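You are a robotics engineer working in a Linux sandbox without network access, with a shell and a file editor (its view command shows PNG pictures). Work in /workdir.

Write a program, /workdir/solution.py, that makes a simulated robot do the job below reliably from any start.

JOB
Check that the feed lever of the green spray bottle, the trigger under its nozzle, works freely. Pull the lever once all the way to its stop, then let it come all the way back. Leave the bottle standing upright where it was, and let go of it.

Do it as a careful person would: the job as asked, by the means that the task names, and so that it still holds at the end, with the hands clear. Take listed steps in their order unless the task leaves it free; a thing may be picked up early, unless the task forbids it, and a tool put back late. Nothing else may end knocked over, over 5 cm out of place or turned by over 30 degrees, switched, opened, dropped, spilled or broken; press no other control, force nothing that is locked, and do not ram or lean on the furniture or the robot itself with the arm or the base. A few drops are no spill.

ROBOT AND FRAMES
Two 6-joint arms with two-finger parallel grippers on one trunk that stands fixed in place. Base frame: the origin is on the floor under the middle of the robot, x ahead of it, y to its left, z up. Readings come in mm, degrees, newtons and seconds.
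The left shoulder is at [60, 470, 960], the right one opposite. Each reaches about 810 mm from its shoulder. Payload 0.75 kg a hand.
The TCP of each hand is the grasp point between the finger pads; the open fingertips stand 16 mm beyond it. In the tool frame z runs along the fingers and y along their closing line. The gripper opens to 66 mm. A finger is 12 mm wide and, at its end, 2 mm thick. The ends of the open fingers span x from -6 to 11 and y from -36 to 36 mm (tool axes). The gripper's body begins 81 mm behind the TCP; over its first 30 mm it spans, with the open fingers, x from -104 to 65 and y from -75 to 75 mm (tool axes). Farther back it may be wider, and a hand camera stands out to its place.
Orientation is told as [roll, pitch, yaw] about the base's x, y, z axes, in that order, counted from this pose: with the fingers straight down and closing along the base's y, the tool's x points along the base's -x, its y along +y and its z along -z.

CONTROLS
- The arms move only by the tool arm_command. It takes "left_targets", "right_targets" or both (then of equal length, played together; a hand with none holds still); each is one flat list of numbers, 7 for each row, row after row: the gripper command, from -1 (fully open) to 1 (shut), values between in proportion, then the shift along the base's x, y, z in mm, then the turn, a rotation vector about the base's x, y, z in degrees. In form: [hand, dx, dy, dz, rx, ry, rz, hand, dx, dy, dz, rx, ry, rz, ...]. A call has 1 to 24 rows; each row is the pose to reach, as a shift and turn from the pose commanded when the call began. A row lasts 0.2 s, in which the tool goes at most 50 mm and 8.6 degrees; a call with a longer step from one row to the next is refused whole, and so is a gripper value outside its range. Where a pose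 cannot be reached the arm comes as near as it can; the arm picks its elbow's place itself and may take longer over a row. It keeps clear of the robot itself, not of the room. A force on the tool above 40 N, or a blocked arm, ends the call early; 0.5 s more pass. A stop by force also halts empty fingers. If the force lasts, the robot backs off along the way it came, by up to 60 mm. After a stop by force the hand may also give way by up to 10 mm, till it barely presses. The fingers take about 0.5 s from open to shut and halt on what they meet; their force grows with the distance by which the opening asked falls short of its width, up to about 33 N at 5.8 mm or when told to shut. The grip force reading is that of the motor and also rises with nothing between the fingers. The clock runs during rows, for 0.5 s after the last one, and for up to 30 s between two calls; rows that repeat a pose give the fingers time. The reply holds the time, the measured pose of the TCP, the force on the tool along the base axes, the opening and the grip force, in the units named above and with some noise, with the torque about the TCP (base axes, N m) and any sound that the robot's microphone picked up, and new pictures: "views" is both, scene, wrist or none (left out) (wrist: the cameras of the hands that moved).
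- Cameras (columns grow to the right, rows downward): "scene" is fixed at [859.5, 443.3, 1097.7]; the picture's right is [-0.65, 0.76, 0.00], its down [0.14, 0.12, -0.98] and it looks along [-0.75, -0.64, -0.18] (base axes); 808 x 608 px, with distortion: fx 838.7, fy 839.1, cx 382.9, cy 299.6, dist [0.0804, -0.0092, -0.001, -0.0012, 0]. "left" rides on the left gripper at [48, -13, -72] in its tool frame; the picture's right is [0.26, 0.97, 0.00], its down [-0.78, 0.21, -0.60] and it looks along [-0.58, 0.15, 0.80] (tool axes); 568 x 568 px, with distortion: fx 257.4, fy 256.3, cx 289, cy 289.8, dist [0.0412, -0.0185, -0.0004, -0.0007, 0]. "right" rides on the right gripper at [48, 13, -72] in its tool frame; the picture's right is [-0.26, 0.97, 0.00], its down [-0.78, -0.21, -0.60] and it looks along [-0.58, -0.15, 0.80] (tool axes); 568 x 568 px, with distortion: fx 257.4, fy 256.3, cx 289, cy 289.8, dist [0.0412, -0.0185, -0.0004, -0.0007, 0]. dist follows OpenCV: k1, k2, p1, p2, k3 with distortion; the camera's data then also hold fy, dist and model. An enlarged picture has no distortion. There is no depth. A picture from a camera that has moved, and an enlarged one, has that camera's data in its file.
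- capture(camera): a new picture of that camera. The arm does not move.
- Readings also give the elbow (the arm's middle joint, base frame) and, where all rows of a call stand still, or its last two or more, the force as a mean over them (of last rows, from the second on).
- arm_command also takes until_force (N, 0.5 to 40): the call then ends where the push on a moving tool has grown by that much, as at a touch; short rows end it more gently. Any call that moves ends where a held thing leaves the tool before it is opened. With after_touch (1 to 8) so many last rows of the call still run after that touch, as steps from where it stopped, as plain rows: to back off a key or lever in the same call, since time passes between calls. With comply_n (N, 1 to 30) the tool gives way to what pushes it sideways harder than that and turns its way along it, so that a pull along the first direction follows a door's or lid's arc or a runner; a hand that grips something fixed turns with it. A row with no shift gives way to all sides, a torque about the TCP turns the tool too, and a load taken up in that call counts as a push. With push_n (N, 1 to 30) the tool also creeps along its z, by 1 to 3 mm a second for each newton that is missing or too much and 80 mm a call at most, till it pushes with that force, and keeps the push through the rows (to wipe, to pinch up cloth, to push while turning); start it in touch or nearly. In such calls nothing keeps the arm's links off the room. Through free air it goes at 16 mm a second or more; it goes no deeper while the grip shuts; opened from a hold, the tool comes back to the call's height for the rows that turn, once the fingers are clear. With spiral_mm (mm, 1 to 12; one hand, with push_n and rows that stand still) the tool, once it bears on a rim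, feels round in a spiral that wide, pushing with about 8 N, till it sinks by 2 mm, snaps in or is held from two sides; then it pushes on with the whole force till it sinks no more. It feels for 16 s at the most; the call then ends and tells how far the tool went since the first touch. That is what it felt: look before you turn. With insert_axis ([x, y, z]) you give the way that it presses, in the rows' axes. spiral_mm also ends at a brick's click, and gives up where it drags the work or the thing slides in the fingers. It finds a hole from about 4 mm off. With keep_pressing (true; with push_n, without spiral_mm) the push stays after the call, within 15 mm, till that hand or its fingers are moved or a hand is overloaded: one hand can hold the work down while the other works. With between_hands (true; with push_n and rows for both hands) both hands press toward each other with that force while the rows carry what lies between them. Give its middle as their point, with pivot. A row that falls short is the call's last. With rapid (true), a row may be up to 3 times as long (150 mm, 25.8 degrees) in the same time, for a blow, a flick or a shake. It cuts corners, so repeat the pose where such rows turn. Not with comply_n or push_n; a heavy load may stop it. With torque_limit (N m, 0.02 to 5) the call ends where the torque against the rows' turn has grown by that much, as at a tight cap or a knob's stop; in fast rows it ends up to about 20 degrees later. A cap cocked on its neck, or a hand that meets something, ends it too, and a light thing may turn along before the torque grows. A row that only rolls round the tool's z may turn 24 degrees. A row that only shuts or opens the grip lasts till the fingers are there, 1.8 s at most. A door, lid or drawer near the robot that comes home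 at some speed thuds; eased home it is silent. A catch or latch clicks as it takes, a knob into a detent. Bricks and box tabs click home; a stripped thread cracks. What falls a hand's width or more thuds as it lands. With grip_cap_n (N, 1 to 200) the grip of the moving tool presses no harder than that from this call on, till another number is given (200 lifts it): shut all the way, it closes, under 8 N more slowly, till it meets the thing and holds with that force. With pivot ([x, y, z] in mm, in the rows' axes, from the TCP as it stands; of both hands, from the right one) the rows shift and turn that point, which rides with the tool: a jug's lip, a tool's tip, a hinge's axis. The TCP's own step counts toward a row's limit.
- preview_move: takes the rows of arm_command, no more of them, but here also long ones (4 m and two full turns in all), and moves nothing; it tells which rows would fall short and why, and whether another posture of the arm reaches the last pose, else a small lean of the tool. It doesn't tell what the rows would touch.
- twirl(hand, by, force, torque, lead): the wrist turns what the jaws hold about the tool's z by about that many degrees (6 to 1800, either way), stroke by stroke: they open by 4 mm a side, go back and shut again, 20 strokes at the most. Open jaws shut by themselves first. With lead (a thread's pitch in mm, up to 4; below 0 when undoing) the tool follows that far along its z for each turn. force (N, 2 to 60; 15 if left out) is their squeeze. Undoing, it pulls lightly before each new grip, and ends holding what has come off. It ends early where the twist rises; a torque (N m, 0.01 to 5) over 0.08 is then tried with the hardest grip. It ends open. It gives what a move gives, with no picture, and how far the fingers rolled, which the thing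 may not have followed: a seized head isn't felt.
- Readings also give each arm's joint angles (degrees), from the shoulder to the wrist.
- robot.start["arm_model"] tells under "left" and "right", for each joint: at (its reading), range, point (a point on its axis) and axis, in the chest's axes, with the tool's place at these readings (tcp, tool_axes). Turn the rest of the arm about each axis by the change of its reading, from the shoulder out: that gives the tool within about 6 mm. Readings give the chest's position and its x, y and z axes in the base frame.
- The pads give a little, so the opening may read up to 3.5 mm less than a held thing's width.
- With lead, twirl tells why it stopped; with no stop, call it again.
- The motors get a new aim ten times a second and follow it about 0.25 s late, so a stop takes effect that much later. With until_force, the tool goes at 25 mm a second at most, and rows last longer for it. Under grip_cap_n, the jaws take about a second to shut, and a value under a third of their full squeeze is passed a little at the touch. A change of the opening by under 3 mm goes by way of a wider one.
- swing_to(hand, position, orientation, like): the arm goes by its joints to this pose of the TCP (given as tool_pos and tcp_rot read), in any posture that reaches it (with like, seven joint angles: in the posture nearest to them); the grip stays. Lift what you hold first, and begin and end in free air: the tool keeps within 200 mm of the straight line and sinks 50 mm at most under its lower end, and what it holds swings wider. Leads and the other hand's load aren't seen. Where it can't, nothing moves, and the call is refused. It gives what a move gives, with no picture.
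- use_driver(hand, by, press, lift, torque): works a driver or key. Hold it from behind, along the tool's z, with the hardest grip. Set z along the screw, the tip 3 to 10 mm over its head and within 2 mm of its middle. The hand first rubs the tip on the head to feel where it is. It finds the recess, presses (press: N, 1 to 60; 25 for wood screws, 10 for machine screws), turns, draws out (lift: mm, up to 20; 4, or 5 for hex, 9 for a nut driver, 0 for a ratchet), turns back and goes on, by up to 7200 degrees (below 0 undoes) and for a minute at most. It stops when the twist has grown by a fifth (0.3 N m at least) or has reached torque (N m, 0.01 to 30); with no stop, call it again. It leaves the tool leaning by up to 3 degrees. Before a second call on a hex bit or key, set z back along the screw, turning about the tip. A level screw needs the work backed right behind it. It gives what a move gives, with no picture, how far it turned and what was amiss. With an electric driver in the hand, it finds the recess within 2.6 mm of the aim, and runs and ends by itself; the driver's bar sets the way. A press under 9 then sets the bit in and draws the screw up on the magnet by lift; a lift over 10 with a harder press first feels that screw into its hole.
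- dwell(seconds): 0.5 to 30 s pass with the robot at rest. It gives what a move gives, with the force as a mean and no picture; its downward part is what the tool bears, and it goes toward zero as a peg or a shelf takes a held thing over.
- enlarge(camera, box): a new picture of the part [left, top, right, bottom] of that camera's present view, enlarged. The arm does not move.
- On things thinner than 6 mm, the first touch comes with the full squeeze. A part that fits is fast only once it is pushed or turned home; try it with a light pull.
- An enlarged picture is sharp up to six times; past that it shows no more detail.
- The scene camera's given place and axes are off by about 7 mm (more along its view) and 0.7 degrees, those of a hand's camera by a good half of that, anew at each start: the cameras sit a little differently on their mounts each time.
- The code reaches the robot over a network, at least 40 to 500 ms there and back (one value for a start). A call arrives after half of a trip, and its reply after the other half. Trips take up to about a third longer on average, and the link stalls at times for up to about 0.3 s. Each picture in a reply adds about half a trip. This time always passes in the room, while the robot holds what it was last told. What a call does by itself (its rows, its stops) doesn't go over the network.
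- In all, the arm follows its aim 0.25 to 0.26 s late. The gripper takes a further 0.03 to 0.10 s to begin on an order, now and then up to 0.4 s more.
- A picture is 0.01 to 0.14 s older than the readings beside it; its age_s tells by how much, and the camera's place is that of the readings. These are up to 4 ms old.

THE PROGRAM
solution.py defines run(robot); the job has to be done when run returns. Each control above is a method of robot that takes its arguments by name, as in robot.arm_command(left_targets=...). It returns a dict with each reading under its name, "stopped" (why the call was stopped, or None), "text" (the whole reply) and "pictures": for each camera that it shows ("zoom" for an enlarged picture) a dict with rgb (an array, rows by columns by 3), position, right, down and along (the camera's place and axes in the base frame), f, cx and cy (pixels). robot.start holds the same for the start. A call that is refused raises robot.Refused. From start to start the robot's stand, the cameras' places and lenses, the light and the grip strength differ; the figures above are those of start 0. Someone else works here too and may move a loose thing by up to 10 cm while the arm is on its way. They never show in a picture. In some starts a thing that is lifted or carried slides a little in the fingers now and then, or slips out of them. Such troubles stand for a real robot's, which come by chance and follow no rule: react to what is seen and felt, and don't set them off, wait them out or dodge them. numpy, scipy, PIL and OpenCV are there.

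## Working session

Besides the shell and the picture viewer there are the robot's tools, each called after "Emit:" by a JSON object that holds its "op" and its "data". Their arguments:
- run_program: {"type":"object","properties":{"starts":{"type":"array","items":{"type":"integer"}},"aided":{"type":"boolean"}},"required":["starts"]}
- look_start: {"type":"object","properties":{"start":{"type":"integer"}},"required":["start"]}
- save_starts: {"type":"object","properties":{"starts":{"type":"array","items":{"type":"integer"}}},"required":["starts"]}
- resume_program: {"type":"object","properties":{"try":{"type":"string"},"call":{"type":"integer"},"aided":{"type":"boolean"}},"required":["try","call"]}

Start 0 reads:
time_s: 0.0
left_tool_pos: [324.5, 142.5, 1050.5]
left_tcp_rot: [0.5, 0.4, -0.1]
left_force: [0.5, 0.2, -0.1]
left_torque: [0.0, -0.02, 0.04]
left_finger_gap: 66.0
left_gripper_force: 0.1
left_joint angles: [51.1, 12.5, 0.0, 75.5, 0.0, 92.6, 51.0]
left_elbow: [139.2, 374.1, 1240.4]
right_tool_pos: [281.9, -68.3, 1053.4]
right_tcp_rot: [-0.5, 0.4, 0.1]
right_force: [0.0, 0.1, -0.4]
right_torque: [0.03, 0.02, 0.03]
right_finger_gap: 66.1
right_gripper_force: 0.0
right_joint angles: [61.0, 21.0, 0.0, 62.4, 0.2, 97.2, 60.9]
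right_elbow: [140.5, -327.7, 1221.1]
chest position: [0.0, -0.2, 960.0]
chest axes: [[1.0, -0.0002, 0.0], [0.0002, 1.0, 0.0], [0.0, 0.0, 1.0]]
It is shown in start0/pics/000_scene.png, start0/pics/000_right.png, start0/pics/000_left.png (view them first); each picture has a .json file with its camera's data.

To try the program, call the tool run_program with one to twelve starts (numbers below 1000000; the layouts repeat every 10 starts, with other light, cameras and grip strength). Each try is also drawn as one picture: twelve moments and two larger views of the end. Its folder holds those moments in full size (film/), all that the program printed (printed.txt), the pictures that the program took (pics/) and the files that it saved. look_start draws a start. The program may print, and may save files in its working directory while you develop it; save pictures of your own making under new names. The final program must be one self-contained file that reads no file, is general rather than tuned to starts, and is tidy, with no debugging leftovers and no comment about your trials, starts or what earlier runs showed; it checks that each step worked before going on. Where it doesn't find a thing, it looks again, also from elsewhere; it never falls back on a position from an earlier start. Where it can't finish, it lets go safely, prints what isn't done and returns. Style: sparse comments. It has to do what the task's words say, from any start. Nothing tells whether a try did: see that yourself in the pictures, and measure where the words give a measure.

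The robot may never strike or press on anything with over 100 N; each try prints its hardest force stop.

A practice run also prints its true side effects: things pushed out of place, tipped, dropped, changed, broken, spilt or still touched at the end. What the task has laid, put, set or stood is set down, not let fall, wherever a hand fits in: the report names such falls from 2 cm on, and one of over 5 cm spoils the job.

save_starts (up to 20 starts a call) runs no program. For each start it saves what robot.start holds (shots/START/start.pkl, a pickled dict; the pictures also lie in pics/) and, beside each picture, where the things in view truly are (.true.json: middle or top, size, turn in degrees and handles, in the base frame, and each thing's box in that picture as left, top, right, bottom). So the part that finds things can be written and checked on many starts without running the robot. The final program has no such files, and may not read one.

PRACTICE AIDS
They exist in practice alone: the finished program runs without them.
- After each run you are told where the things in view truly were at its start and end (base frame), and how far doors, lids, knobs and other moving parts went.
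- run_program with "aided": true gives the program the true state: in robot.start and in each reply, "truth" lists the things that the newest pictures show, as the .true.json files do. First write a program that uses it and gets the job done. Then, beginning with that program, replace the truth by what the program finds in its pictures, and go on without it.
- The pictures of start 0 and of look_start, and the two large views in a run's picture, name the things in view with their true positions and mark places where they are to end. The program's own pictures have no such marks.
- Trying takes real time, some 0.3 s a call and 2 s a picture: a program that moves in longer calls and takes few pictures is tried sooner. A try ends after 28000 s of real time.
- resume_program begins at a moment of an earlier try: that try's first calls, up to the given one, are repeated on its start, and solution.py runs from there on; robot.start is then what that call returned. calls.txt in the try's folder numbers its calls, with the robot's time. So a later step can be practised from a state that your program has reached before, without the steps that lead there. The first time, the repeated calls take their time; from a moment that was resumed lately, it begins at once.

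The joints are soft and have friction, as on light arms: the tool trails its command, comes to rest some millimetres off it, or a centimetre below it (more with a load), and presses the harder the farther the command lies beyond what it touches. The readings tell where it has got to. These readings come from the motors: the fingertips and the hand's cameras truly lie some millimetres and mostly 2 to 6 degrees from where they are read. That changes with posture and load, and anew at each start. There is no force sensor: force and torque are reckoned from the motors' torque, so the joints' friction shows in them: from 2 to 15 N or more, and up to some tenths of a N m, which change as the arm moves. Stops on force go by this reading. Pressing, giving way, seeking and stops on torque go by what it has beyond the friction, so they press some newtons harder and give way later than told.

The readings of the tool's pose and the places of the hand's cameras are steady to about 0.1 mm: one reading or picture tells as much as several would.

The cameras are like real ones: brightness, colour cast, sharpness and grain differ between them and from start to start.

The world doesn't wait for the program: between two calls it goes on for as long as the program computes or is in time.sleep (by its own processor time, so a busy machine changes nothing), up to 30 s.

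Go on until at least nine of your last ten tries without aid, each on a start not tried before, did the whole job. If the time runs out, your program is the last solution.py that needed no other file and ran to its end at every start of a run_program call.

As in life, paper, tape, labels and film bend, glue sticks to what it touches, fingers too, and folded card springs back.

```bash
cd /workdir; ls -laR . | head -50; cat start0/pics/*.json
```

```text
.:
total 16
drwxr-xr-x  4 agent agent 4096 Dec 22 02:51 .
drwxr-xr-x 22 root  root  4096 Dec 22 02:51 ..
drwxr-xr-x  2 agent agent 4096 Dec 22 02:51 pics
drwxr-xr-x  3 agent agent 4096 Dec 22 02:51 start0

./pics:
total 8
drwxr-xr-x 2 agent agent 4096 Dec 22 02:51 .
drwxr-xr-x 4 agent agent 4096 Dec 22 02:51 ..

./start0:
total 12
drwxr-xr-x 3 agent agent 4096 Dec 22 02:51 .
drwxr-xr-x 4 agent agent 4096 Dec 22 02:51 ..
drwxr-xr-x 2 agent agent 4096 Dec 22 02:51 pics

./start0/pics:
total 1340
drwxr-xr-x 2 agent agent   4096 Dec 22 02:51 .
drwxr-xr-x 3 agent agent   4096 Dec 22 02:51 ..
-rw-r--r-- 1 agent agent    274 Jan  1  1970 000_left.json
-rw-r--r-- 1 agent agent 391285 Jan  1  1970 000_left.png
-rw-r--r-- 1 agent agent    278 Jan  1  1970 000_right.json
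-rw-r--r-- 1 agent agent 395005 Jan  1  1970 000_right.png
-rw-r--r-- 1 agent agent    274 Jan  1  1970 000_scene.json
-rw-r--r-- 1 agent agent 560724 Jan  1  1970 000_scene.png
{"position": [275.8, 129.4, 1122.8], "right": [-0.2526, 0.9675, 0.0093], "down": [0.78, 0.1978, 0.5936], "along": [0.5725, 0.1572, -0.8047], "f": 257.4, "cx": 289.0, "cy": 289.8, "fy": 256.3, "dist": [0.0412, -0.0185, -0.0004, -0.0007, 0], "model": "radial", "age_s": 0.018}{"position": [234.9, -55.5, 1126.1], "right": [0.2562, 0.9666, -0.0098], "down": [0.7793, -0.2004, 0.5937], "along": [0.5718, -0.1597, -0.8047], "f": 257.4, "cx": 289.0, "cy": 289.8, "fy": 256.3, "dist": [0.0412, -0.0185, -0.0004, -0.0007, 0], "model": "radial", "age_s": 0.049}{"position": [859.5, 443.3, 1097.7], "right": [-0.6466, 0.7629, 0.0], "down": [0.1388, 0.1177, -0.9833], "along": [-0.7501, -0.6358, -0.182], "f": 838.7, "cx": 382.9, "cy": 299.6, "fy": 839.1, "dist": [0.0804, -0.0092, -0.001, -0.0012, 0], "model": "radial", "age_s": 0.027}
```

View /workdir/start0/pics/000_scene.png

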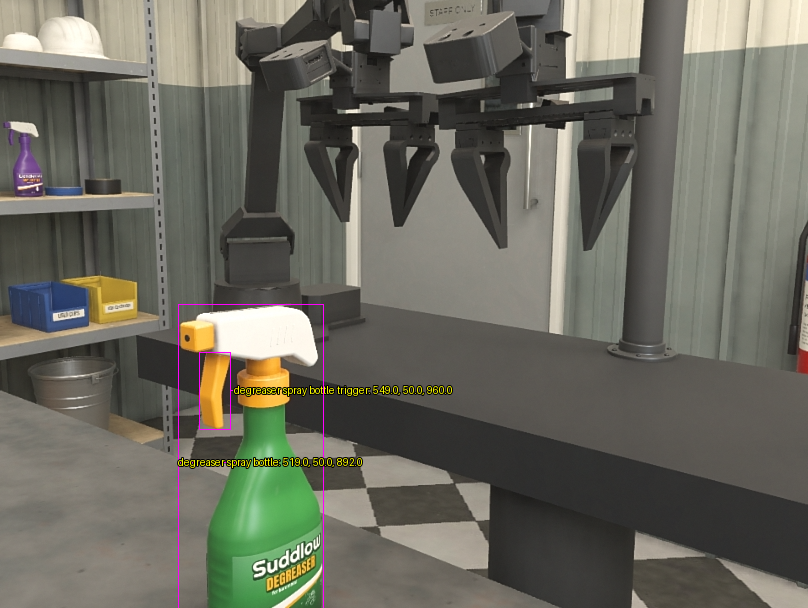

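View /workdir/start0/pics/000_right.png

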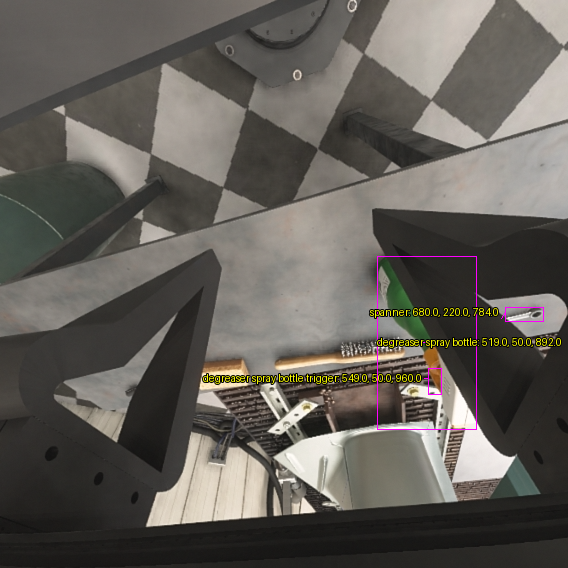

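View /workdir/start0/pics/000_left.png

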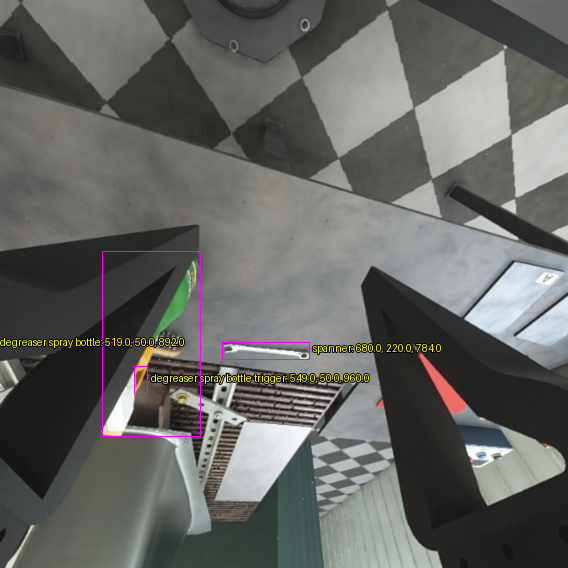

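Emit:
{"op": "save_starts", "data": {"starts": [0,1,2,3,4,5,6,7,8,9,10,11,12,13,14,15,16,17,18,19]}}

```text
shots/0: start.pkl, pics/000_scene.true.json, pics/000_right.true.json, pics/000_left.true.json
shots/1: start.pkl, pics/000_scene.true.json, pics/000_right.true.json, pics/000_left.true.json
shots/2: start.pkl, pics/000_scene.true.json, pics/000_right.true.json, pics/000_left.true.json
shots/3: start.pkl, pics/000_scene.true.json, pics/000_right.true.json, pics/000_left.true.json
shots/4: start.pkl, pics/000_scene.true.json, pics/000_right.true.json, pics/000_left.true.json
shots/5: start.pkl, pics/000_scene.true.json, pics/000_right.true.json, pics/000_left.true.json
shots/6: start.pkl, pics/000_scene.true.json, pics/000_right.true.json, pics/000_left.true.json
shots/7: start.pkl, pics/000_scene.true.json, pics/000_right.true.json, pics/000_left.true.json
shots/8: start.pkl, pics/000_scene.true.json, pics/000_right.true.json, pics/000_left.true.json
shots/9: start.pkl, pics/000_scene.true.json, pics/000_right.true.json, pics/000_left.true.json
shots/10: start.pkl, pics/000_scene.true.json, pics/000_right.true.json, pics/000_left.true.json
shots/11: start.pkl, pics/000_scene.true.json, pics/000_right.true.json, pics/000_left.true.json
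shots/12: start.pkl, pics/000_scene.true.json, pics/000_right.true.json, pics/000_left.true.json
shots/13: start.pkl, pics/000_scene.true.json, pics/000_right.true.json, pics/000_left.true.json
shots/14: start.pkl, pics/000_scene.true.json, pics/000_right.true.json, pics/000_left.true.json
shots/15: start.pkl, pics/000_scene.true.json, pics/000_right.true.json, pics/000_left.true.json
shots/16: start.pkl, pics/000_scene.true.json, pics/000_right.true.json, pics/000_left.true.json
shots/17: start.pkl, pics/000_scene.true.json, pics/000_right.true.json, pics/000_left.true.json
shots/18: start.pkl, pics/000_scene.true.json, pics/000_right.true.json, pics/000_left.true.json
shots/19: start.pkl, pics/000_scene.true.json, pics/000_right.true.json, pics/000_left.true.json
```

```bash
cd /workdir; nproc; free -g; python3 -c "import sys,cv2,scipy,numpy;print(sys.version,cv2.__version__,scipy.__version__,numpy.__version__)"; pip list 2>/dev/null
```

```text
2
               total        used        free      shared  buff/cache   available
Mem:               3           0           3           0           0           3
Swap:              0           0           0
3.13.15 (main, Aug  5 2026, 12:25:43) [GCC 15.3.0] 4.12.0 1.16.1 2.3.5
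```

```bash
cd /workdir; ls shots/0 shots/0/pics; cat shots/0/pics/*.true.json; echo; python3 -c "
import pickle,pprint
s=pickle.load(open('shots/0/start.pkl','rb'))
for k,v in s.items():
    if k=='pictures':
        for c,p in v.items():
            print(c,{a:(b if a!='rgb' else b.shape) for a,b in p.items()})
    else: print(k,repr(v))
"
```

```text
shots/0:
pics
start.pkl

shots/0/pics:
000_left.json
000_left.png
000_left.true.json
000_right.json
000_right.png
000_right.true.json
000_scene.json
000_scene.png
000_scene.true.json
{"time_s": 0.0, "things": [{"name": "degreaser spray bottle trigger", "centre": [549.0, 50.0, 960.0], "handles": [[556.0, 50.0, 955.0]], "moves": "turns", "axis": [0.0, 1.0, 0.0], "pivot": [545.0, 50.0, 983.0], "now": -0.0, "shut_open": [0.0, 20.0], "box": [134, 366, 147, 393]}, {"name": "degreaser spray bottle", "centre": [519.0, 50.0, 892.0], "size": [99.0, 52.0, 225.0], "yaw": 180.0, "tilt": 0, "foot_top_z": [780.0, 1005.0], "box": [102, 251, 200, 436]}, {"name": "spanner", "centre": [680.0, 220.0, 784.0], "size": [174.0, 30.0, 9.0], "yaw": -84.0, "tilt": 1, "foot_top_z": [778.0, 789.0], "handles": [[680.0, 219.0, 784.0]], "box": [222, 342, 309, 359]}]}{"time_s": 0.0, "things": [{"name": "degreaser spray bottle trigger", "centre": [549.0, 50.0, 960.0], "handles": [[556.0, 50.0, 955.0]], "moves": "turns", "axis": [0.0, 1.0, 0.0], "pivot": [545.0, 50.0, 983.0], "now": -0.0, "shut_open": [0.0, 20.0], "box": [428, 368, 441, 394]}, {"name": "degreaser spray bottle", "centre": [519.0, 50.0, 892.0], "size": [99.0, 52.0, 225.0], "yaw": 180.0, "tilt": 0, "foot_top_z": [780.0, 1005.0], "box": [377, 256, 476, 429]}, {"name": "spanner", "centre": [680.0, 220.0, 784.0], "size": [174.0, 30.0, 9.0], "yaw": -84.0, "tilt": 1, "foot_top_z": [778.0, 789.0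], "handles": [[680.0, 219.0, 784.0]], "box": [505, 307, 543, 321]}]}{"time_s": 0.0, "things": [{"name": "degreaser spray bottle trigger", "centre": [549.0, 50.0, 960.0], "handles": [[556.0, 50.0, 955.0]], "moves": "turns", "axis": [0.0, 1.0, 0.0], "pivot": [545.0, 50.0, 983.0], "now": -0.0, "shut_open": [0.0, 20.0], "box": [199, 352, 230, 429]}, {"name": "degreaser spray bottle", "centre": [519.0, 50.0, 892.0], "size": [99.0, 52.0, 225.0], "yaw": 180.0, "tilt": 0, "foot_top_z": [780.0, 1005.0], "box": [178, 304, 323, 622]}, {"name": "spanner", "centre": [680.0, 220.0, 784.0], "size": [174.0, 30.0, 9.0], "yaw": -84.0, "tilt": 1, "foot_top_z": [778.0, 789.0], "handles": [[680.0, 219.0, 784.0]]}]}
stopped None
text 'time_s: 0.0\nleft_tool_pos: [324.5, 142.5, 1050.5]\nleft_tcp_rot: [0.5, 0.4, -0.1]\nleft_force: [0.5, 0.2, -0.1]\nleft_torque: [0.0, -0.02, 0.04]\nleft_finger_gap: 66.0\nleft_gripper_force: 0.1\nleft_joint angles: [51.1, 12.5, 0.0, 75.5, 0.0, 92.6, 51.0]\nleft_elbow: [139.2, 374.1, 1240.4]\nright_tool_pos: [281.9, -68.3, 1053.4]\nright_tcp_rot: [-0.5, 0.4, 0.1]\nright_force: [0.0, 0.1, -0.4]\nright_torque: [0.03, 0.02, 0.03]\nright_finger_gap: 66.1\nright_gripper_force: 0.0\nright_joint angles: [61.0, 21.0, 0.0, 62.4, 0.2, 97.2, 60.9]\nright_elbow: [140.5, -327.7, 1221.1]\nchest position: [0.0, -0.2, 960.0]\nchest axes: [[1.0, -0.0002, 0.0], [0.0002, 1.0, 0.0], [0.0, 0.0, 1.0]]'
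time_s 0.0
left_tool_pos [324.5, 142.5, 1050.5]
left_tcp_rot [0.5, 0.4, -0.1]
left_force [0.5, 0.2, -0.1]
left_torque [0.0, -0.02, 0.04]
left_finger_gap 66.0
left_gripper_force 0.1
left_joint angles [51.1, 12.5, 0.0, 75.5, 0.0, 92.6, 51.0]
left_elbow [139.2, 374.1, 1240.4]
right_tool_pos [281.9, -68.3, 1053.4]
right_tcp_rot [-0.5, 0.4, 0.1]
right_force [0.0, 0.1, -0.4]
right_torque [0.03, 0.02, 0.03]
right_finger_gap 66.1
right_gripper_force 0.0
right_joint angles [61.0, 21.0, 0.0, 62.4, 0.2, 97.2, 60.9]
right_elbow [140.5, -327.7, 1221.1]
chest position [0.0, -0.2, 960.0]
chest axes [[1.0, -0.0002, 0.0], [0.0002, 1.0, 0.0], [0.0, 0.0, 1.0]]
scene {'position': array([ 859.5,  443.3, 1097.7]), 'right': array([-0.6466,  0.7629,  0.    ]), 'down': array([ 0.1388,  0.1177, -0.9833]), 'along': array([-0.7501, -0.6358, -0.182 ]), 'f': 838.7, 'cx': 382.9, 'cy': 299.6, 'fy': 839.1, 'dist': array([ 0.0804, -0.0092, -0.001 , -0.0012,  0.    ]), 'model': 'radial', 'age_s': 0.027, 'rgb': (608, 808, 3)}
right {'position': array([ 234.9,  -55.5, 1126.1]), 'right': array([ 0.2562,  0.9666, -0.0098]), 'down': array([ 0.7793, -0.2004,  0.5937]), 'along': array([ 0.5718, -0.1597, -0.8047]), 'f': 257.4, 'cx': 289.0, 'cy': 289.8, 'fy': 256.3, 'dist': array([ 0.0412, -0.0185, -0.0004, -0.0007,  0.    ]), 'model': 'radial', 'age_s': 0.049, 'rgb': (568, 568, 3)}
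left {'position': array([ 275.8,  129.4, 1122.8]), 'right': array([-0.2526,  0.9675,  0.0093]), 'down': array([0.78  , 0.1978, 0.5936]), 'along': array([ 0.5725,  0.1572, -0.8047]), 'f': 257.4, 'cx': 289.0, 'cy': 289.8, 'fy': 256.3, 'dist': array([ 0.0412, -0.0185, -0.0004, -0.0007,  0.    ]), 'model': 'radial', 'age_s': 0.018, 'rgb': (568, 568, 3)}
arm_model {'left': {'at': [51.08, 12.54, 0.0, 75.5, 0.03, 92.61, 50.96], 'range': [[-175.0, 175.0], [-104.0, 70.0], [0.0, 0.0], [2.0, 178.0], [-175.0, 175.0], [-105.0, 126.0], [-175.0, 175.0]], 'point': [[60.0, 470.0, -48.0], [60.0, 470.0, 0.0], [60.0, 470.0, 0.0], [137.4, 374.1, 279.9], [263.0, 218.6, 286.8], [325.8, 140.9, 290.2], [325.0, 141.8, 185.5]], 'axis': [[0.0, 0.0, -1.0], [0.778, 0.6283, 0.0], [0.0, 0.0, 0.0], [0.778, 0.6283, 0.0], [-0.6279, 0.7775, -0.0342], [0.778, 0.6283, -0.0005], [0.0075, -0.0085, 0.9999]], 'slides': [False, False, False, False, False, False, False], 'tcp': [324.4, 142.6, 90.5], 'tool_axes': [[-1.0, 0.0012, 0.0067], [0.0013, 1.0, 0.0085], [-0.0067, 0.0085, -0.9999]]}, 'right': {'at': [61.02, 20.98, 0.0, 62.44, 0.16, 97.2, 60.88], 'range': [[-175.0, 175.0], [-104.0, 70.0], [0.0, 0.0], [2.0, 178.0], [-175.0, 175.0], [-105.0, 126.0], [-175.0, 175.0]], 'point': [[60.0, -470.0, -48.1], [60.0, -470.0, 0.0], [60.0, -470.0, 0.0], [139.0, -327.4, 258.8], [235.2, -153.6, 281.7], [283.4, -66.7, 293.2], [282.5, -67.5, 188.4]], 'axis': [[0.0, 0.0, 1.0], [-0.8748, 0.4845, 0.0], [0.0, 0.0, 0.0], [-0.8748, 0.4845, 0.0], [0.4813, 0.869, 0.1146], [-0.875, 0.4842, 0.0028], [-0.0077, -0.0082, -0.9999]], 'slides': [False, False, False, False, False, False, False], 'tcp': [281.9, -68.3, 93.4], 'tool_axes': [[-1.0, -0.002, 0.0069], [-0.0021, 1.0, -0.0081], [-0.0069, -0.0082, -0.9999]]}}
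```

```bash
cd /workdir; python3 -c "
import pickle,json,numpy as np,cv2
ims=[]
for i in range(20):
    s=pickle.load(open(f'shots/{i}/start.pkl','rb'))
    t=json.load(open(f'shots/{i}/pics/000_scene.true.json'))
    print(i,t)
    p=s['pictures']['scene']
    print('    ',p['position'],p['along'],p['f'],s['left_tool_pos'],s['right_tool_pos'],s.get('chest position'))
    im=p['rgb'][:,:,::-1].copy()
    cv2.putText(im,str(i),(10,40),0,1.4,(0,0,255),3)
    ims.append(cv2.resize(im,(485,365),interpolation=cv2.INTER_AREA))
cv2.imwrite('pics/m0.png',np.vstack([np.hstack(ims[j*4:j*4+4]) for j in range(3)]))
cv2.imwrite('pics/m1.png',np.vstack([np.hstack(ims[j*4:j*4+4]) for j in range(3,5)]))
"
```

```text
0 {'time_s': 0.0, 'things': [{'name': 'degreaser spray bottle trigger', 'centre': [549.0, 50.0, 960.0], 'handles': [[556.0, 50.0, 955.0]], 'moves': 'turns', 'axis': [0.0, 1.0, 0.0], 'pivot': [545.0, 50.0, 983.0], 'now': -0.0, 'shut_open': [0.0, 20.0], 'box': [199, 352, 230, 429]}, {'name': 'degreaser spray bottle', 'centre': [519.0, 50.0, 892.0], 'size': [99.0, 52.0, 225.0], 'yaw': 180.0, 'tilt': 0, 'foot_top_z': [780.0, 1005.0], 'box': [178, 304, 323, 622]}, {'name': 'spanner', 'centre': [680.0, 220.0, 784.0], 'size': [174.0, 30.0, 9.0], 'yaw': -84.0, 'tilt': 1, 'foot_top_z': [778.0, 789.0], 'handles': [[680.0, 219.0, 784.0]]}]}
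     [ 859.5  443.3 1097.7] [-0.7501 -0.6358 -0.182 ] 838.7 [324.5, 142.5, 1050.5] [281.9, -68.3, 1053.4] [0.0, -0.2, 960.0]
1 {'time_s': 0.0, 'things': [{'name': 'degreaser spray bottle trigger', 'centre': [549.0, 0.0, 960.0], 'handles': [[556.0, 0.0, 955.0]], 'moves': 'turns', 'axis': [0.0, 1.0, 0.0], 'pivot': [545.0, 0.0, 983.0], 'now': -0.0, 'shut_open': [0.0, 20.0], 'box': [575, 337, 600, 404]}, {'name': 'degreaser spray bottle', 'centre': [518.0, 0.0, 892.0], 'size': [99.0, 52.0, 225.0], 'yaw': 180.0, 'tilt': 0, 'foot_top_z': [780.0, 1005.0], 'box': [464, 286, 627, 595]}, {'name': 'spanner', 'centre': [680.0, 170.0, 784.0], 'size': [174.0, 30.0, 9.0], 'yaw': -84.0, 'tilt': 1, 'foot_top_z': [778.0, 789.0], 'handles': [[680.0, 169.0, 784.0]], 'box': [775, 459, 815, 594]}, {'name': 'wire brush', 'centre': [675.0, -119.0, 794.0], 'size': [266.0, 30.0, 40.0], 'yaw': 83.0, 'tilt': 83, 'foot_top_z': [777.0, 812.0], 'handles': [[678.0, -196.0, 796.0]]}]}
     [ 705.6 -490.4 1217.7] [-0.5055  0.7753 -0.3787] 838.7 [332.3, 121.9, 992.3] [275.9, -89.1, 1077.8] [0.1, 0.1, 960.0]
2 {'time_s': 0.0, 'things': [{'name': 'degreaser spray bottle trigger', 'centre': [599.0, 0.0, 960.0], 'handles': [[606.0, 0.0, 955.0]], 'moves': 'turns', 'axis': [0.0, 1.0, 0.0], 'pivot': [595.0, 0.0, 983.0], 'now': -0.0, 'shut_open': [0.0, 20.0], 'box': [164, 375, 191, 439]}, {'name': 'degreaser spray bottle', 'centre': [568.0, 0.0, 892.0], 'size': [99.0, 52.0, 225.0], 'yaw': 180.0, 'tilt': 0, 'foot_top_z': [780.0, 1005.0], 'box': [139, 314, 289, 619]}]}
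     [ 907.3  430.6 1237.9] [-0.7202 -0.5787 -0.3827] 838.7 [316.2, 159.6, 1083.4] [269.5, -106.4, 1073.3] [0.1, 0.0, 959.9]
3 {'time_s': 0.0, 'things': [{'name': 'degreaser spray bottle trigger', 'centre': [549.0, 50.0, 960.0], 'handles': [[556.0, 50.0, 955.0]], 'moves': 'turns', 'axis': [0.0, 1.0, 0.0], 'pivot': [545.0, 50.0, 983.0], 'now': -0.0, 'shut_open': [0.0, 20.0], 'box': [286, 369, 313, 440]}, {'name': 'degreaser spray bottle', 'centre': [518.0, 50.0, 892.0], 'size': [99.0, 52.0, 225.0], 'yaw': -180.0, 'tilt': 0, 'foot_top_z': [780.0, 1005.0], 'box': [275, 301, 361, 621]}, {'name': 'wire brush', 'centre': [675.0, -69.0, 794.0], 'size': [266.0, 30.0, 40.0], 'yaw': 83.0, 'tilt': 83, 'foot_top_z': [777.0, 812.0], 'handles': [[678.0, -146.0, 796.0]]}, {'name': 'sanding block', 'centre': [670.0, -330.0, 795.0], 'size': [110.0, 62.0, 30.0], 'yaw': -98.0, 'tilt': 0, 'foot_top_z': [780.0, 810.0]}]}
     [1001.7  184.8 1175.2] [-0.9303 -0.1833 -0.3177] 838.7 [302.3, 185.9, 1090.0] [342.5, -86.2, 970.4] [-0.0, -0.1, 960.0]
4 {'time_s': 0.0, 'things': [{'name': 'degreaser spray bottle trigger', 'centre': [549.0, 0.0, 960.0], 'handles': [[556.0, 0.0, 955.0]], 'moves': 'turns', 'axis': [0.0, 1.0, 0.0], 'pivot': [545.0, 0.0, 983.0], 'now': -0.0, 'shut_open': [0.0, 20.0], 'box': [174, 347, 198, 409]}, {'name': 'degreaser spray bottle', 'centre': [518.0, 0.0, 892.0], 'size': [99.0, 52.0, 225.0], 'yaw': 180.0, 'tilt': 0, 'foot_top_z': [780.0, 1005.0], 'box': [151, 303, 302, 596]}]}
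     [ 706.1  559.8 1199.2] [-0.474  -0.8216 -0.3167] 838.7 [319.3, 153.8, 1067.8] [271.2, -103.9, 1084.5] [-0.0, -0.0, 960.1]
5 {'time_s': 0.0, 'things': [{'name': 'degreaser spray bottle trigger', 'centre': [599.0, 0.0, 960.0], 'handles': [[606.0, 0.0, 955.0]], 'moves': 'turns', 'axis': [0.0, 1.0, 0.0], 'pivot': [595.0, 0.0, 983.0], 'now': -0.0, 'shut_open': [0.0, 20.0], 'box': [215, 367, 242, 432]}, {'name': 'degreaser spray bottle', 'centre': [568.0, 0.0, 892.0], 'size': [99.0, 52.0, 225.0], 'yaw': 180.0, 'tilt': 0, 'foot_top_z': [780.0, 1005.0], 'box': [194, 294, 324, 610]}]}
     [ 966.7  283.9 1243.1] [-0.817  -0.386  -0.4283] 838.7 [333.4, 119.3, 1047.3] [318.7, -154.7, 1028.9] [0.2, -0.0, 959.9]
6 {'time_s': 0.0, 'things': [{'name': 'degreaser spray bottle trigger', 'centre': [549.0, 50.0, 960.0], 'handles': [[556.0, 50.0, 955.0]], 'moves': 'turns', 'axis': [0.0, 1.0, 0.0], 'pivot': [545.0, 50.0, 983.0], 'now': -0.0, 'shut_open': [0.0, 20.0], 'box': [585, 338, 606, 400]}, {'name': 'degreaser spray bottle', 'centre': [519.0, 50.0, 892.0], 'size': [99.0, 52.0, 225.0], 'yaw': 180.0, 'tilt': 0, 'foot_top_z': [780.0, 1005.0], 'box': [479, 301, 629, 601]}, {'name': 'spanner', 'centre': [680.0, 220.0, 784.0], 'size': [174.0, 30.0, 9.0], 'yaw': -84.0, 'tilt': 1, 'foot_top_z': [778.0, 789.0], 'handles': [[680.0, 219.0, 784.0]], 'box': [711, 471, 786, 566]}]}
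     [ 560.5 -562.4 1124. ] [-0.2753  0.9403 -0.2001] 838.7 [363.9, 207.6, 1056.9] [275.1, -92.4, 1070.8] [-0.2, -0.1, 960.1]
7 {'time_s': 0.0, 'things': [{'name': 'degreaser spray bottle trigger', 'centre': [549.0, 0.0, 960.0], 'handles': [[556.0, 0.0, 955.0]], 'moves': 'turns', 'axis': [0.0, 1.0, 0.0], 'pivot': [545.0, 0.0, 983.0], 'now': -0.0, 'shut_open': [0.0, 20.0], 'box': [252, 347, 282, 427]}, {'name': 'degreaser spray bottle', 'centre': [518.0, 0.0, 892.0], 'size': [99.0, 52.0, 225.0], 'yaw': -180.0, 'tilt': 0, 'foot_top_z': [780.0, 1005.0], 'box': [239, 289, 339, 621]}, {'name': 'wire brush', 'centre': [675.0, -119.0, 794.0], 'size': [266.0, 30.0, 40.0], 'yaw': 83.0, 'tilt': 83, 'foot_top_z': [777.0, 812.0], 'handles': [[678.0, -196.0, 796.0]]}, {'name': 'spanner', 'centre': [680.0, 170.0, 784.0], 'size': [174.0, 30.0, 9.0], 'yaw': -84.0, 'tilt': 1, 'foot_top_z': [778.0, 789.0], 'handles': [[680.0, 169.0, 784.0]]}]}
     [1002.3  178.8 1111.3] [-0.953  -0.2222 -0.2058] 838.7 [313.1, 165.6, 1042.0] [327.4, -134.7, 1016.9] [-0.1, -0.1, 960.0]
8 {'time_s': 0.0, 'things': [{'name': 'degreaser spray bottle trigger', 'centre': [599.0, 0.0, 960.0], 'handles': [[606.0, 0.0, 955.0]], 'moves': 'turns', 'axis': [0.0, 1.0, 0.0], 'pivot': [595.0, 0.0, 983.0], 'now': -0.0, 'shut_open': [0.0, 20.0], 'box': [141, 345, 169, 418]}, {'name': 'degreaser spray bottle', 'centre': [568.0, 0.0, 892.0], 'size': [99.0, 52.0, 225.0], 'yaw': -180.0, 'tilt': 0, 'foot_top_z': [780.0, 1005.0], 'box': [115, 300, 282, 623]}]}
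     [ 775.3  509.5 1124.5] [-0.5472 -0.8075 -0.2202] 838.7 [332.5, 121.0, 1016.2] [331.6, -124.4, 1025.0] [0.2, 0.0, 960.1]
9 {'time_s': 0.0, 'things': [{'name': 'degreaser spray bottle trigger', 'centre': [549.0, 50.0, 960.0], 'handles': [[556.0, 50.0, 955.0]], 'moves': 'turns', 'axis': [0.0, 1.0, 0.0], 'pivot': [545.0, 50.0, 983.0], 'now': -0.0, 'shut_open': [0.0, 20.0], 'box': [181, 347, 208, 412]}, {'name': 'degreaser spray bottle', 'centre': [519.0, 50.0, 892.0], 'size': [99.0, 52.0, 225.0], 'yaw': 180.0, 'tilt': 0, 'foot_top_z': [780.0, 1005.0], 'box': [154, 284, 312, 590]}, {'name': 'wire brush', 'centre': [675.0, -69.0, 794.0], 'size': [266.0, 30.0, 40.0], 'yaw': 83.0, 'tilt': 83, 'foot_top_z': [777.0, 812.0], 'handles': [[678.0, -146.0, 796.0]], 'box': [-52, 528, 36, 627]}]}
     [ 782.7  467.2 1256.1] [-0.6206 -0.6437 -0.4478] 838.7 [261.1, 126.5, 1091.5] [335.8, -112.0, 995.8] [0.1, -0.1, 960.1]
10 {'time_s': 0.0, 'things': [{'name': 'degreaser spray bottle trigger', 'centre': [549.0, 50.0, 960.0], 'handles': [[556.0, 50.0, 955.0]], 'moves': 'turns', 'axis': [0.0, 1.0, 0.0], 'pivot': [545.0, 50.0, 983.0], 'now': -0.0, 'shut_open': [0.0, 20.0], 'box': [206, 341, 235, 414]}, {'name': 'degreaser spray bottle', 'centre': [518.0, 50.0, 892.0], 'size': [99.0, 52.0, 225.0], 'yaw': -180.0, 'tilt': 0, 'foot_top_z': [780.0, 1005.0], 'box': [191, 294, 296, 622]}, {'name': 'spanner', 'centre': [680.0, 220.0, 784.0], 'size': [174.0, 30.0, 9.0], 'yaw': -84.0, 'tilt': 1, 'foot_top_z': [778.0, 789.0], 'handles': [[680.0, 219.0, 784.0]]}, {'name': 'steel test plate', 'centre': [450.0, 600.0, 783.0], 'size': [100.0, 150.0, 6.0], 'yaw': -87.0, 'tilt': 0, 'foot_top_z': [780.0, 786.0]}]}
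     [1023.1  302.8 1096.6] [-0.9423 -0.2897 -0.1677] 838.7 [349.6, 229.4, 1006.8] [269.9, -105.5, 1067.8] [-0.0, 0.1, 960.0]
11 {'time_s': 0.0, 'things': [{'name': 'degreaser spray bottle trigger', 'centre': [549.0, 0.0, 960.0], 'handles': [[556.0, 0.0, 955.0]], 'moves': 'turns', 'axis': [0.0, 1.0, 0.0], 'pivot': [545.0, 0.0, 983.0], 'now': -0.0, 'shut_open': [0.0, 20.0], 'box': [583, 341, 604, 399]}, {'name': 'degreaser spray bottle', 'centre': [518.0, 0.0, 892.0], 'size': [99.0, 52.0, 225.0], 'yaw': 180.0, 'tilt': 0, 'foot_top_z': [780.0, 1005.0], 'box': [473, 300, 628, 588]}, {'name': 'spanner', 'centre': [680.0, 170.0, 784.0], 'size': [174.0, 30.0, 9.0], 'yaw': -84.0, 'tilt': 1, 'foot_top_z': [778.0, 789.0], 'handles': [[680.0, 169.0, 784.0]], 'box': [693, 428, 768, 536]}, {'name': 'steel test plate', 'centre': [450.0, 550.0, 783.0], 'size': [100.0, 150.0, 6.0], 'yaw': -87.0, 'tilt': 0, 'foot_top_z': [780.0, 786.0], 'box': [454, 300, 503, 331]}]}
     [ 523.6 -571.3 1202.3] [-0.2189  0.9168 -0.3339] 838.7 [377.6, 180.1, 1004.2] [271.5, -102.3, 1079.3] [0.2, -0.1, 960.1]
12 {'time_s': 0.0, 'things': [{'name': 'degreaser spray bottle trigger', 'centre': [599.0, 0.0, 960.0], 'handles': [[606.0, 0.0, 955.0]], 'moves': 'turns', 'axis': [0.0, 1.0, 0.0], 'pivot': [595.0, 0.0, 983.0], 'now': -0.0, 'shut_open': [0.0, 20.0], 'box': [141, 342, 163, 401]}, {'name': 'degreaser spray bottle', 'centre': [568.0, 0.0, 892.0], 'size': [99.0, 52.0, 225.0], 'yaw': 180.0, 'tilt': 0, 'foot_top_z': [780.0, 1005.0], 'box': [118, 301, 269, 589]}]}
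     [ 657.7  605.5 1194.7] [-0.3483 -0.887  -0.3032] 838.7 [318.7, 154.8, 1041.7] [311.4, -168.8, 1086.2] [0.2, 0.1, 960.2]
13 {'time_s': 0.0, 'things': [{'name': 'degreaser spray bottle trigger', 'centre': [549.0, 50.0, 960.0], 'handles': [[556.0, 50.0, 955.0]], 'moves': 'turns', 'axis': [0.0, 1.0, 0.0], 'pivot': [545.0, 50.0, 983.0], 'now': -0.0, 'shut_open': [0.0, 20.0], 'box': [529, 353, 558, 425]}, {'name': 'degreaser spray bottle', 'centre': [519.0, 50.0, 892.0], 'size': [99.0, 52.0, 225.0], 'yaw': 180.0, 'tilt': 0, 'foot_top_z': [780.0, 1005.0], 'box': [466, 284, 574, 621]}, {'name': 'wire brush', 'centre': [675.0, -69.0, 794.0], 'size': [266.0, 30.0, 40.0], 'yaw': 83.0, 'tilt': 83, 'foot_top_z': [777.0, 812.0], 'handles': [[678.0, -146.0, 796.0]]}, {'name': 'spanner', 'centre': [680.0, 220.0, 784.0], 'size': [174.0, 30.0, 9.0], 'yaw': -84.0, 'tilt': 1, 'foot_top_z': [778.0, 789.0], 'handles': [[680.0, 219.0, 784.0]]}]}
     [ 953.8 -151.7 1181.6] [-0.909   0.2357 -0.3438] 838.7 [319.6, 153.1, 1014.5] [335.9, -111.2, 1015.5] [0.2, -0.3, 960.1]
14 {'time_s': 0.0, 'things': [{'name': 'degreaser spray bottle trigger', 'centre': [549.0, 0.0, 960.0], 'handles': [[556.0, 0.0, 955.0]], 'moves': 'turns', 'axis': [0.0, 1.0, 0.0], 'pivot': [545.0, 0.0, 983.0], 'now': -0.0, 'shut_open': [0.0, 20.0], 'box': [210, 358, 240, 430]}, {'name': 'degreaser spray bottle', 'centre': [518.0, 0.0, 892.0], 'size': [99.0, 52.0, 225.0], 'yaw': 180.0, 'tilt': 0, 'foot_top_z': [780.0, 1005.0], 'box': [188, 292, 325, 622]}, {'name': 'wire brush', 'centre': [675.0, -119.0, 794.0], 'size': [266.0, 30.0, 40.0], 'yaw': 83.0, 'tilt': 83, 'foot_top_z': [777.0, 812.0], 'handles': [[678.0, -196.0, 796.0]]}, {'name': 'spanner', 'centre': [680.0, 170.0, 784.0], 'size': [174.0, 30.0, 9.0], 'yaw': -84.0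, 'tilt': 1, 'foot_top_z': [778.0, 789.0], 'handles': [[680.0, 169.0, 784.0]]}]}
     [ 890.3  313.  1184.6] [-0.818  -0.4596 -0.3458] 838.7 [323.6, 144.2, 1014.5] [334.3, -116.3, 1008.6] [0.2, 0.1, 959.9]
15 {'time_s': 0.0, 'things': [{'name': 'degreaser spray bottle trigger', 'centre': [599.0, 0.0, 960.0], 'handles': [[606.0, 0.0, 955.0]], 'moves': 'turns', 'axis': [0.0, 1.0, 0.0], 'pivot': [595.0, 0.0, 983.0], 'now': -0.0, 'shut_open': [0.0, 20.0], 'box': [123, 340, 145, 397]}, {'name': 'degreaser spray bottle', 'centre': [568.0, 0.0, 892.0], 'size': [99.0, 52.0, 225.0], 'yaw': 180.0, 'tilt': 0, 'foot_top_z': [780.0, 1005.0], 'box': [97, 294, 254, 574]}]}
     [ 699.1  568.8 1233.1] [-0.4364 -0.8213 -0.3675] 838.7 [261.0, 125.7, 1073.2] [274.6, -95.2, 1078.1] [0.2, 0.0, 959.9]
16 {'time_s': 0.0, 'things': [{'name': 'degreaser spray bottle trigger', 'centre': [549.0, 50.0, 960.0], 'handles': [[556.0, 50.0, 955.0]], 'moves': 'turns', 'axis': [0.0, 1.0, 0.0], 'pivot': [545.0, 50.0, 983.0], 'now': -0.0, 'shut_open': [0.0, 20.0], 'box': [361, 358, 385, 428]}, {'name': 'degreaser spray bottle', 'centre': [518.0, 50.0, 892.0], 'size': [99.0, 52.0, 225.0], 'yaw': -180.0, 'tilt': 0, 'foot_top_z': [780.0, 1005.0], 'box': [342, 289, 419, 621]}, {'name': 'wire brush', 'centre': [675.0, -69.0, 794.0], 'size': [266.0, 30.0, 40.0], 'yaw': 83.0, 'tilt': 83, 'foot_top_z': [777.0, 812.0], 'handles': [[678.0, -146.0, 796.0]]}, {'name': 'spanner', 'centre': [680.0, 220.0, 784.0], 'size': [174.0, 30.0, 9.0], 'yaw': -84.0, 'tilt': 1, 'foot_top_z': [778.0, 789.0], 'handles': [[680.0, 219.0, 784.0]]}, {'name': 'sanding block', 'centre': [670.0, -330.0, 795.0], 'size': [110.0, 62.0, 30.0], 'yaw': -98.0, 'tilt': 0, 'foot_top_z': [780.0, 810.0]}]}
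     [1011.2  102.5 1197.6] [-0.9319 -0.0699 -0.356 ] 838.7 [355.5, 221.4, 1068.8] [326.0, -138.6, 999.7] [-0.0, -0.0, 960.1]
17 {'time_s': 0.0, 'things': [{'name': 'degreaser spray bottle trigger', 'centre': [549.0, 0.0, 960.0], 'handles': [[556.0, 0.0, 955.0]], 'moves': 'turns', 'axis': [0.0, 1.0, 0.0], 'pivot': [545.0, 0.0, 983.0], 'now': -0.0, 'shut_open': [0.0, 20.0], 'box': [204, 371, 235, 445]}, {'name': 'degreaser spray bottle', 'centre': [518.0, 0.0, 892.0], 'size': [99.0, 52.0, 225.0], 'yaw': 180.0, 'tilt': 0, 'foot_top_z': [780.0, 1005.0], 'box': [182, 297, 320, 622]}, {'name': 'wire brush', 'centre': [675.0, -119.0, 794.0], 'size': [266.0, 30.0, 40.0], 'yaw': 83.0, 'tilt': 83, 'foot_top_z': [777.0, 812.0], 'handles': [[678.0, -196.0, 796.0]]}, {'name': 'spanner', 'centre': [680.0, 170.0, 784.0], 'size': [174.0, 30.0, 9.0], 'yaw': -84.0, 'tilt': 1, 'foot_top_z': [778.0, 789.0], 'handles': [[680.0, 169.0, 784.0]]}]}
     [ 898.2  278.2 1194.2] [-0.8344 -0.4086 -0.37  ] 838.7 [332.6, 122.1, 1045.2] [327.9, -133.3, 1036.0] [-0.0, -0.1, 959.9]
18 {'time_s': 0.0, 'things': [{'name': 'degreaser spray bottle trigger', 'centre': [599.0, 0.0, 960.0], 'handles': [[606.0, 0.0, 955.0]], 'moves': 'turns', 'axis': [0.0, 1.0, 0.0], 'pivot': [595.0, 0.0, 983.0], 'now': -0.0, 'shut_open': [0.0, 20.0], 'box': [188, 338, 217, 411]}, {'name': 'degreaser spray bottle', 'centre': [568.0, 0.0, 892.0], 'size': [99.0, 52.0, 225.0], 'yaw': 180.0, 'tilt': 0, 'foot_top_z': [780.0, 1005.0], 'box': [167, 289, 305, 621]}]}
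     [ 956.4  404.7 1136. ] [-0.7949 -0.56   -0.2334] 838.7 [323.3, 143.7, 1046.0] [315.7, -161.1, 1084.7] [0.1, 0.1, 960.0]
19 {'time_s': 0.0, 'things': [{'name': 'degreaser spray bottle trigger', 'centre': [549.0, 50.0, 960.0], 'handles': [[556.0, 50.0, 955.0]], 'moves': 'turns', 'axis': [0.0, 1.0, 0.0], 'pivot': [545.0, 50.0, 983.0], 'now': -0.0, 'shut_open': [0.0, 20.0], 'box': [587, 337, 613, 404]}, {'name': 'degreaser spray bottle', 'centre': [519.0, 50.0, 892.0], 'size': [99.0, 52.0, 225.0], 'yaw': 180.0, 'tilt': 0, 'foot_top_z': [780.0, 1005.0], 'box': [486, 288, 638, 593]}, {'name': 'spanner', 'centre': [680.0, 220.0, 784.0], 'size': [174.0, 30.0, 9.0], 'yaw': -84.0, 'tilt': 1, 'foot_top_z': [778.0, 789.0], 'handles': [[680.0, 219.0, 784.0]], 'box': [802, 585, 815, 615]}, {'name': 'wire brush', 'centre': [675.0, -69.0, 794.0], 'size': [266.0, 30.0, 40.0], 'yaw': 83.0, 'tilt': 83, 'foot_top_z': [777.0, 812.0], 'handles': [[678.0, -146.0, 796.0]]}]}
     [ 774.4 -425.7 1196.7] [-0.6185  0.7088 -0.3393] 838.7 [373.0, 189.4, 1008.9] [276.6, -87.7, 1054.2] [-0.0, -0.0, 960.0]
```

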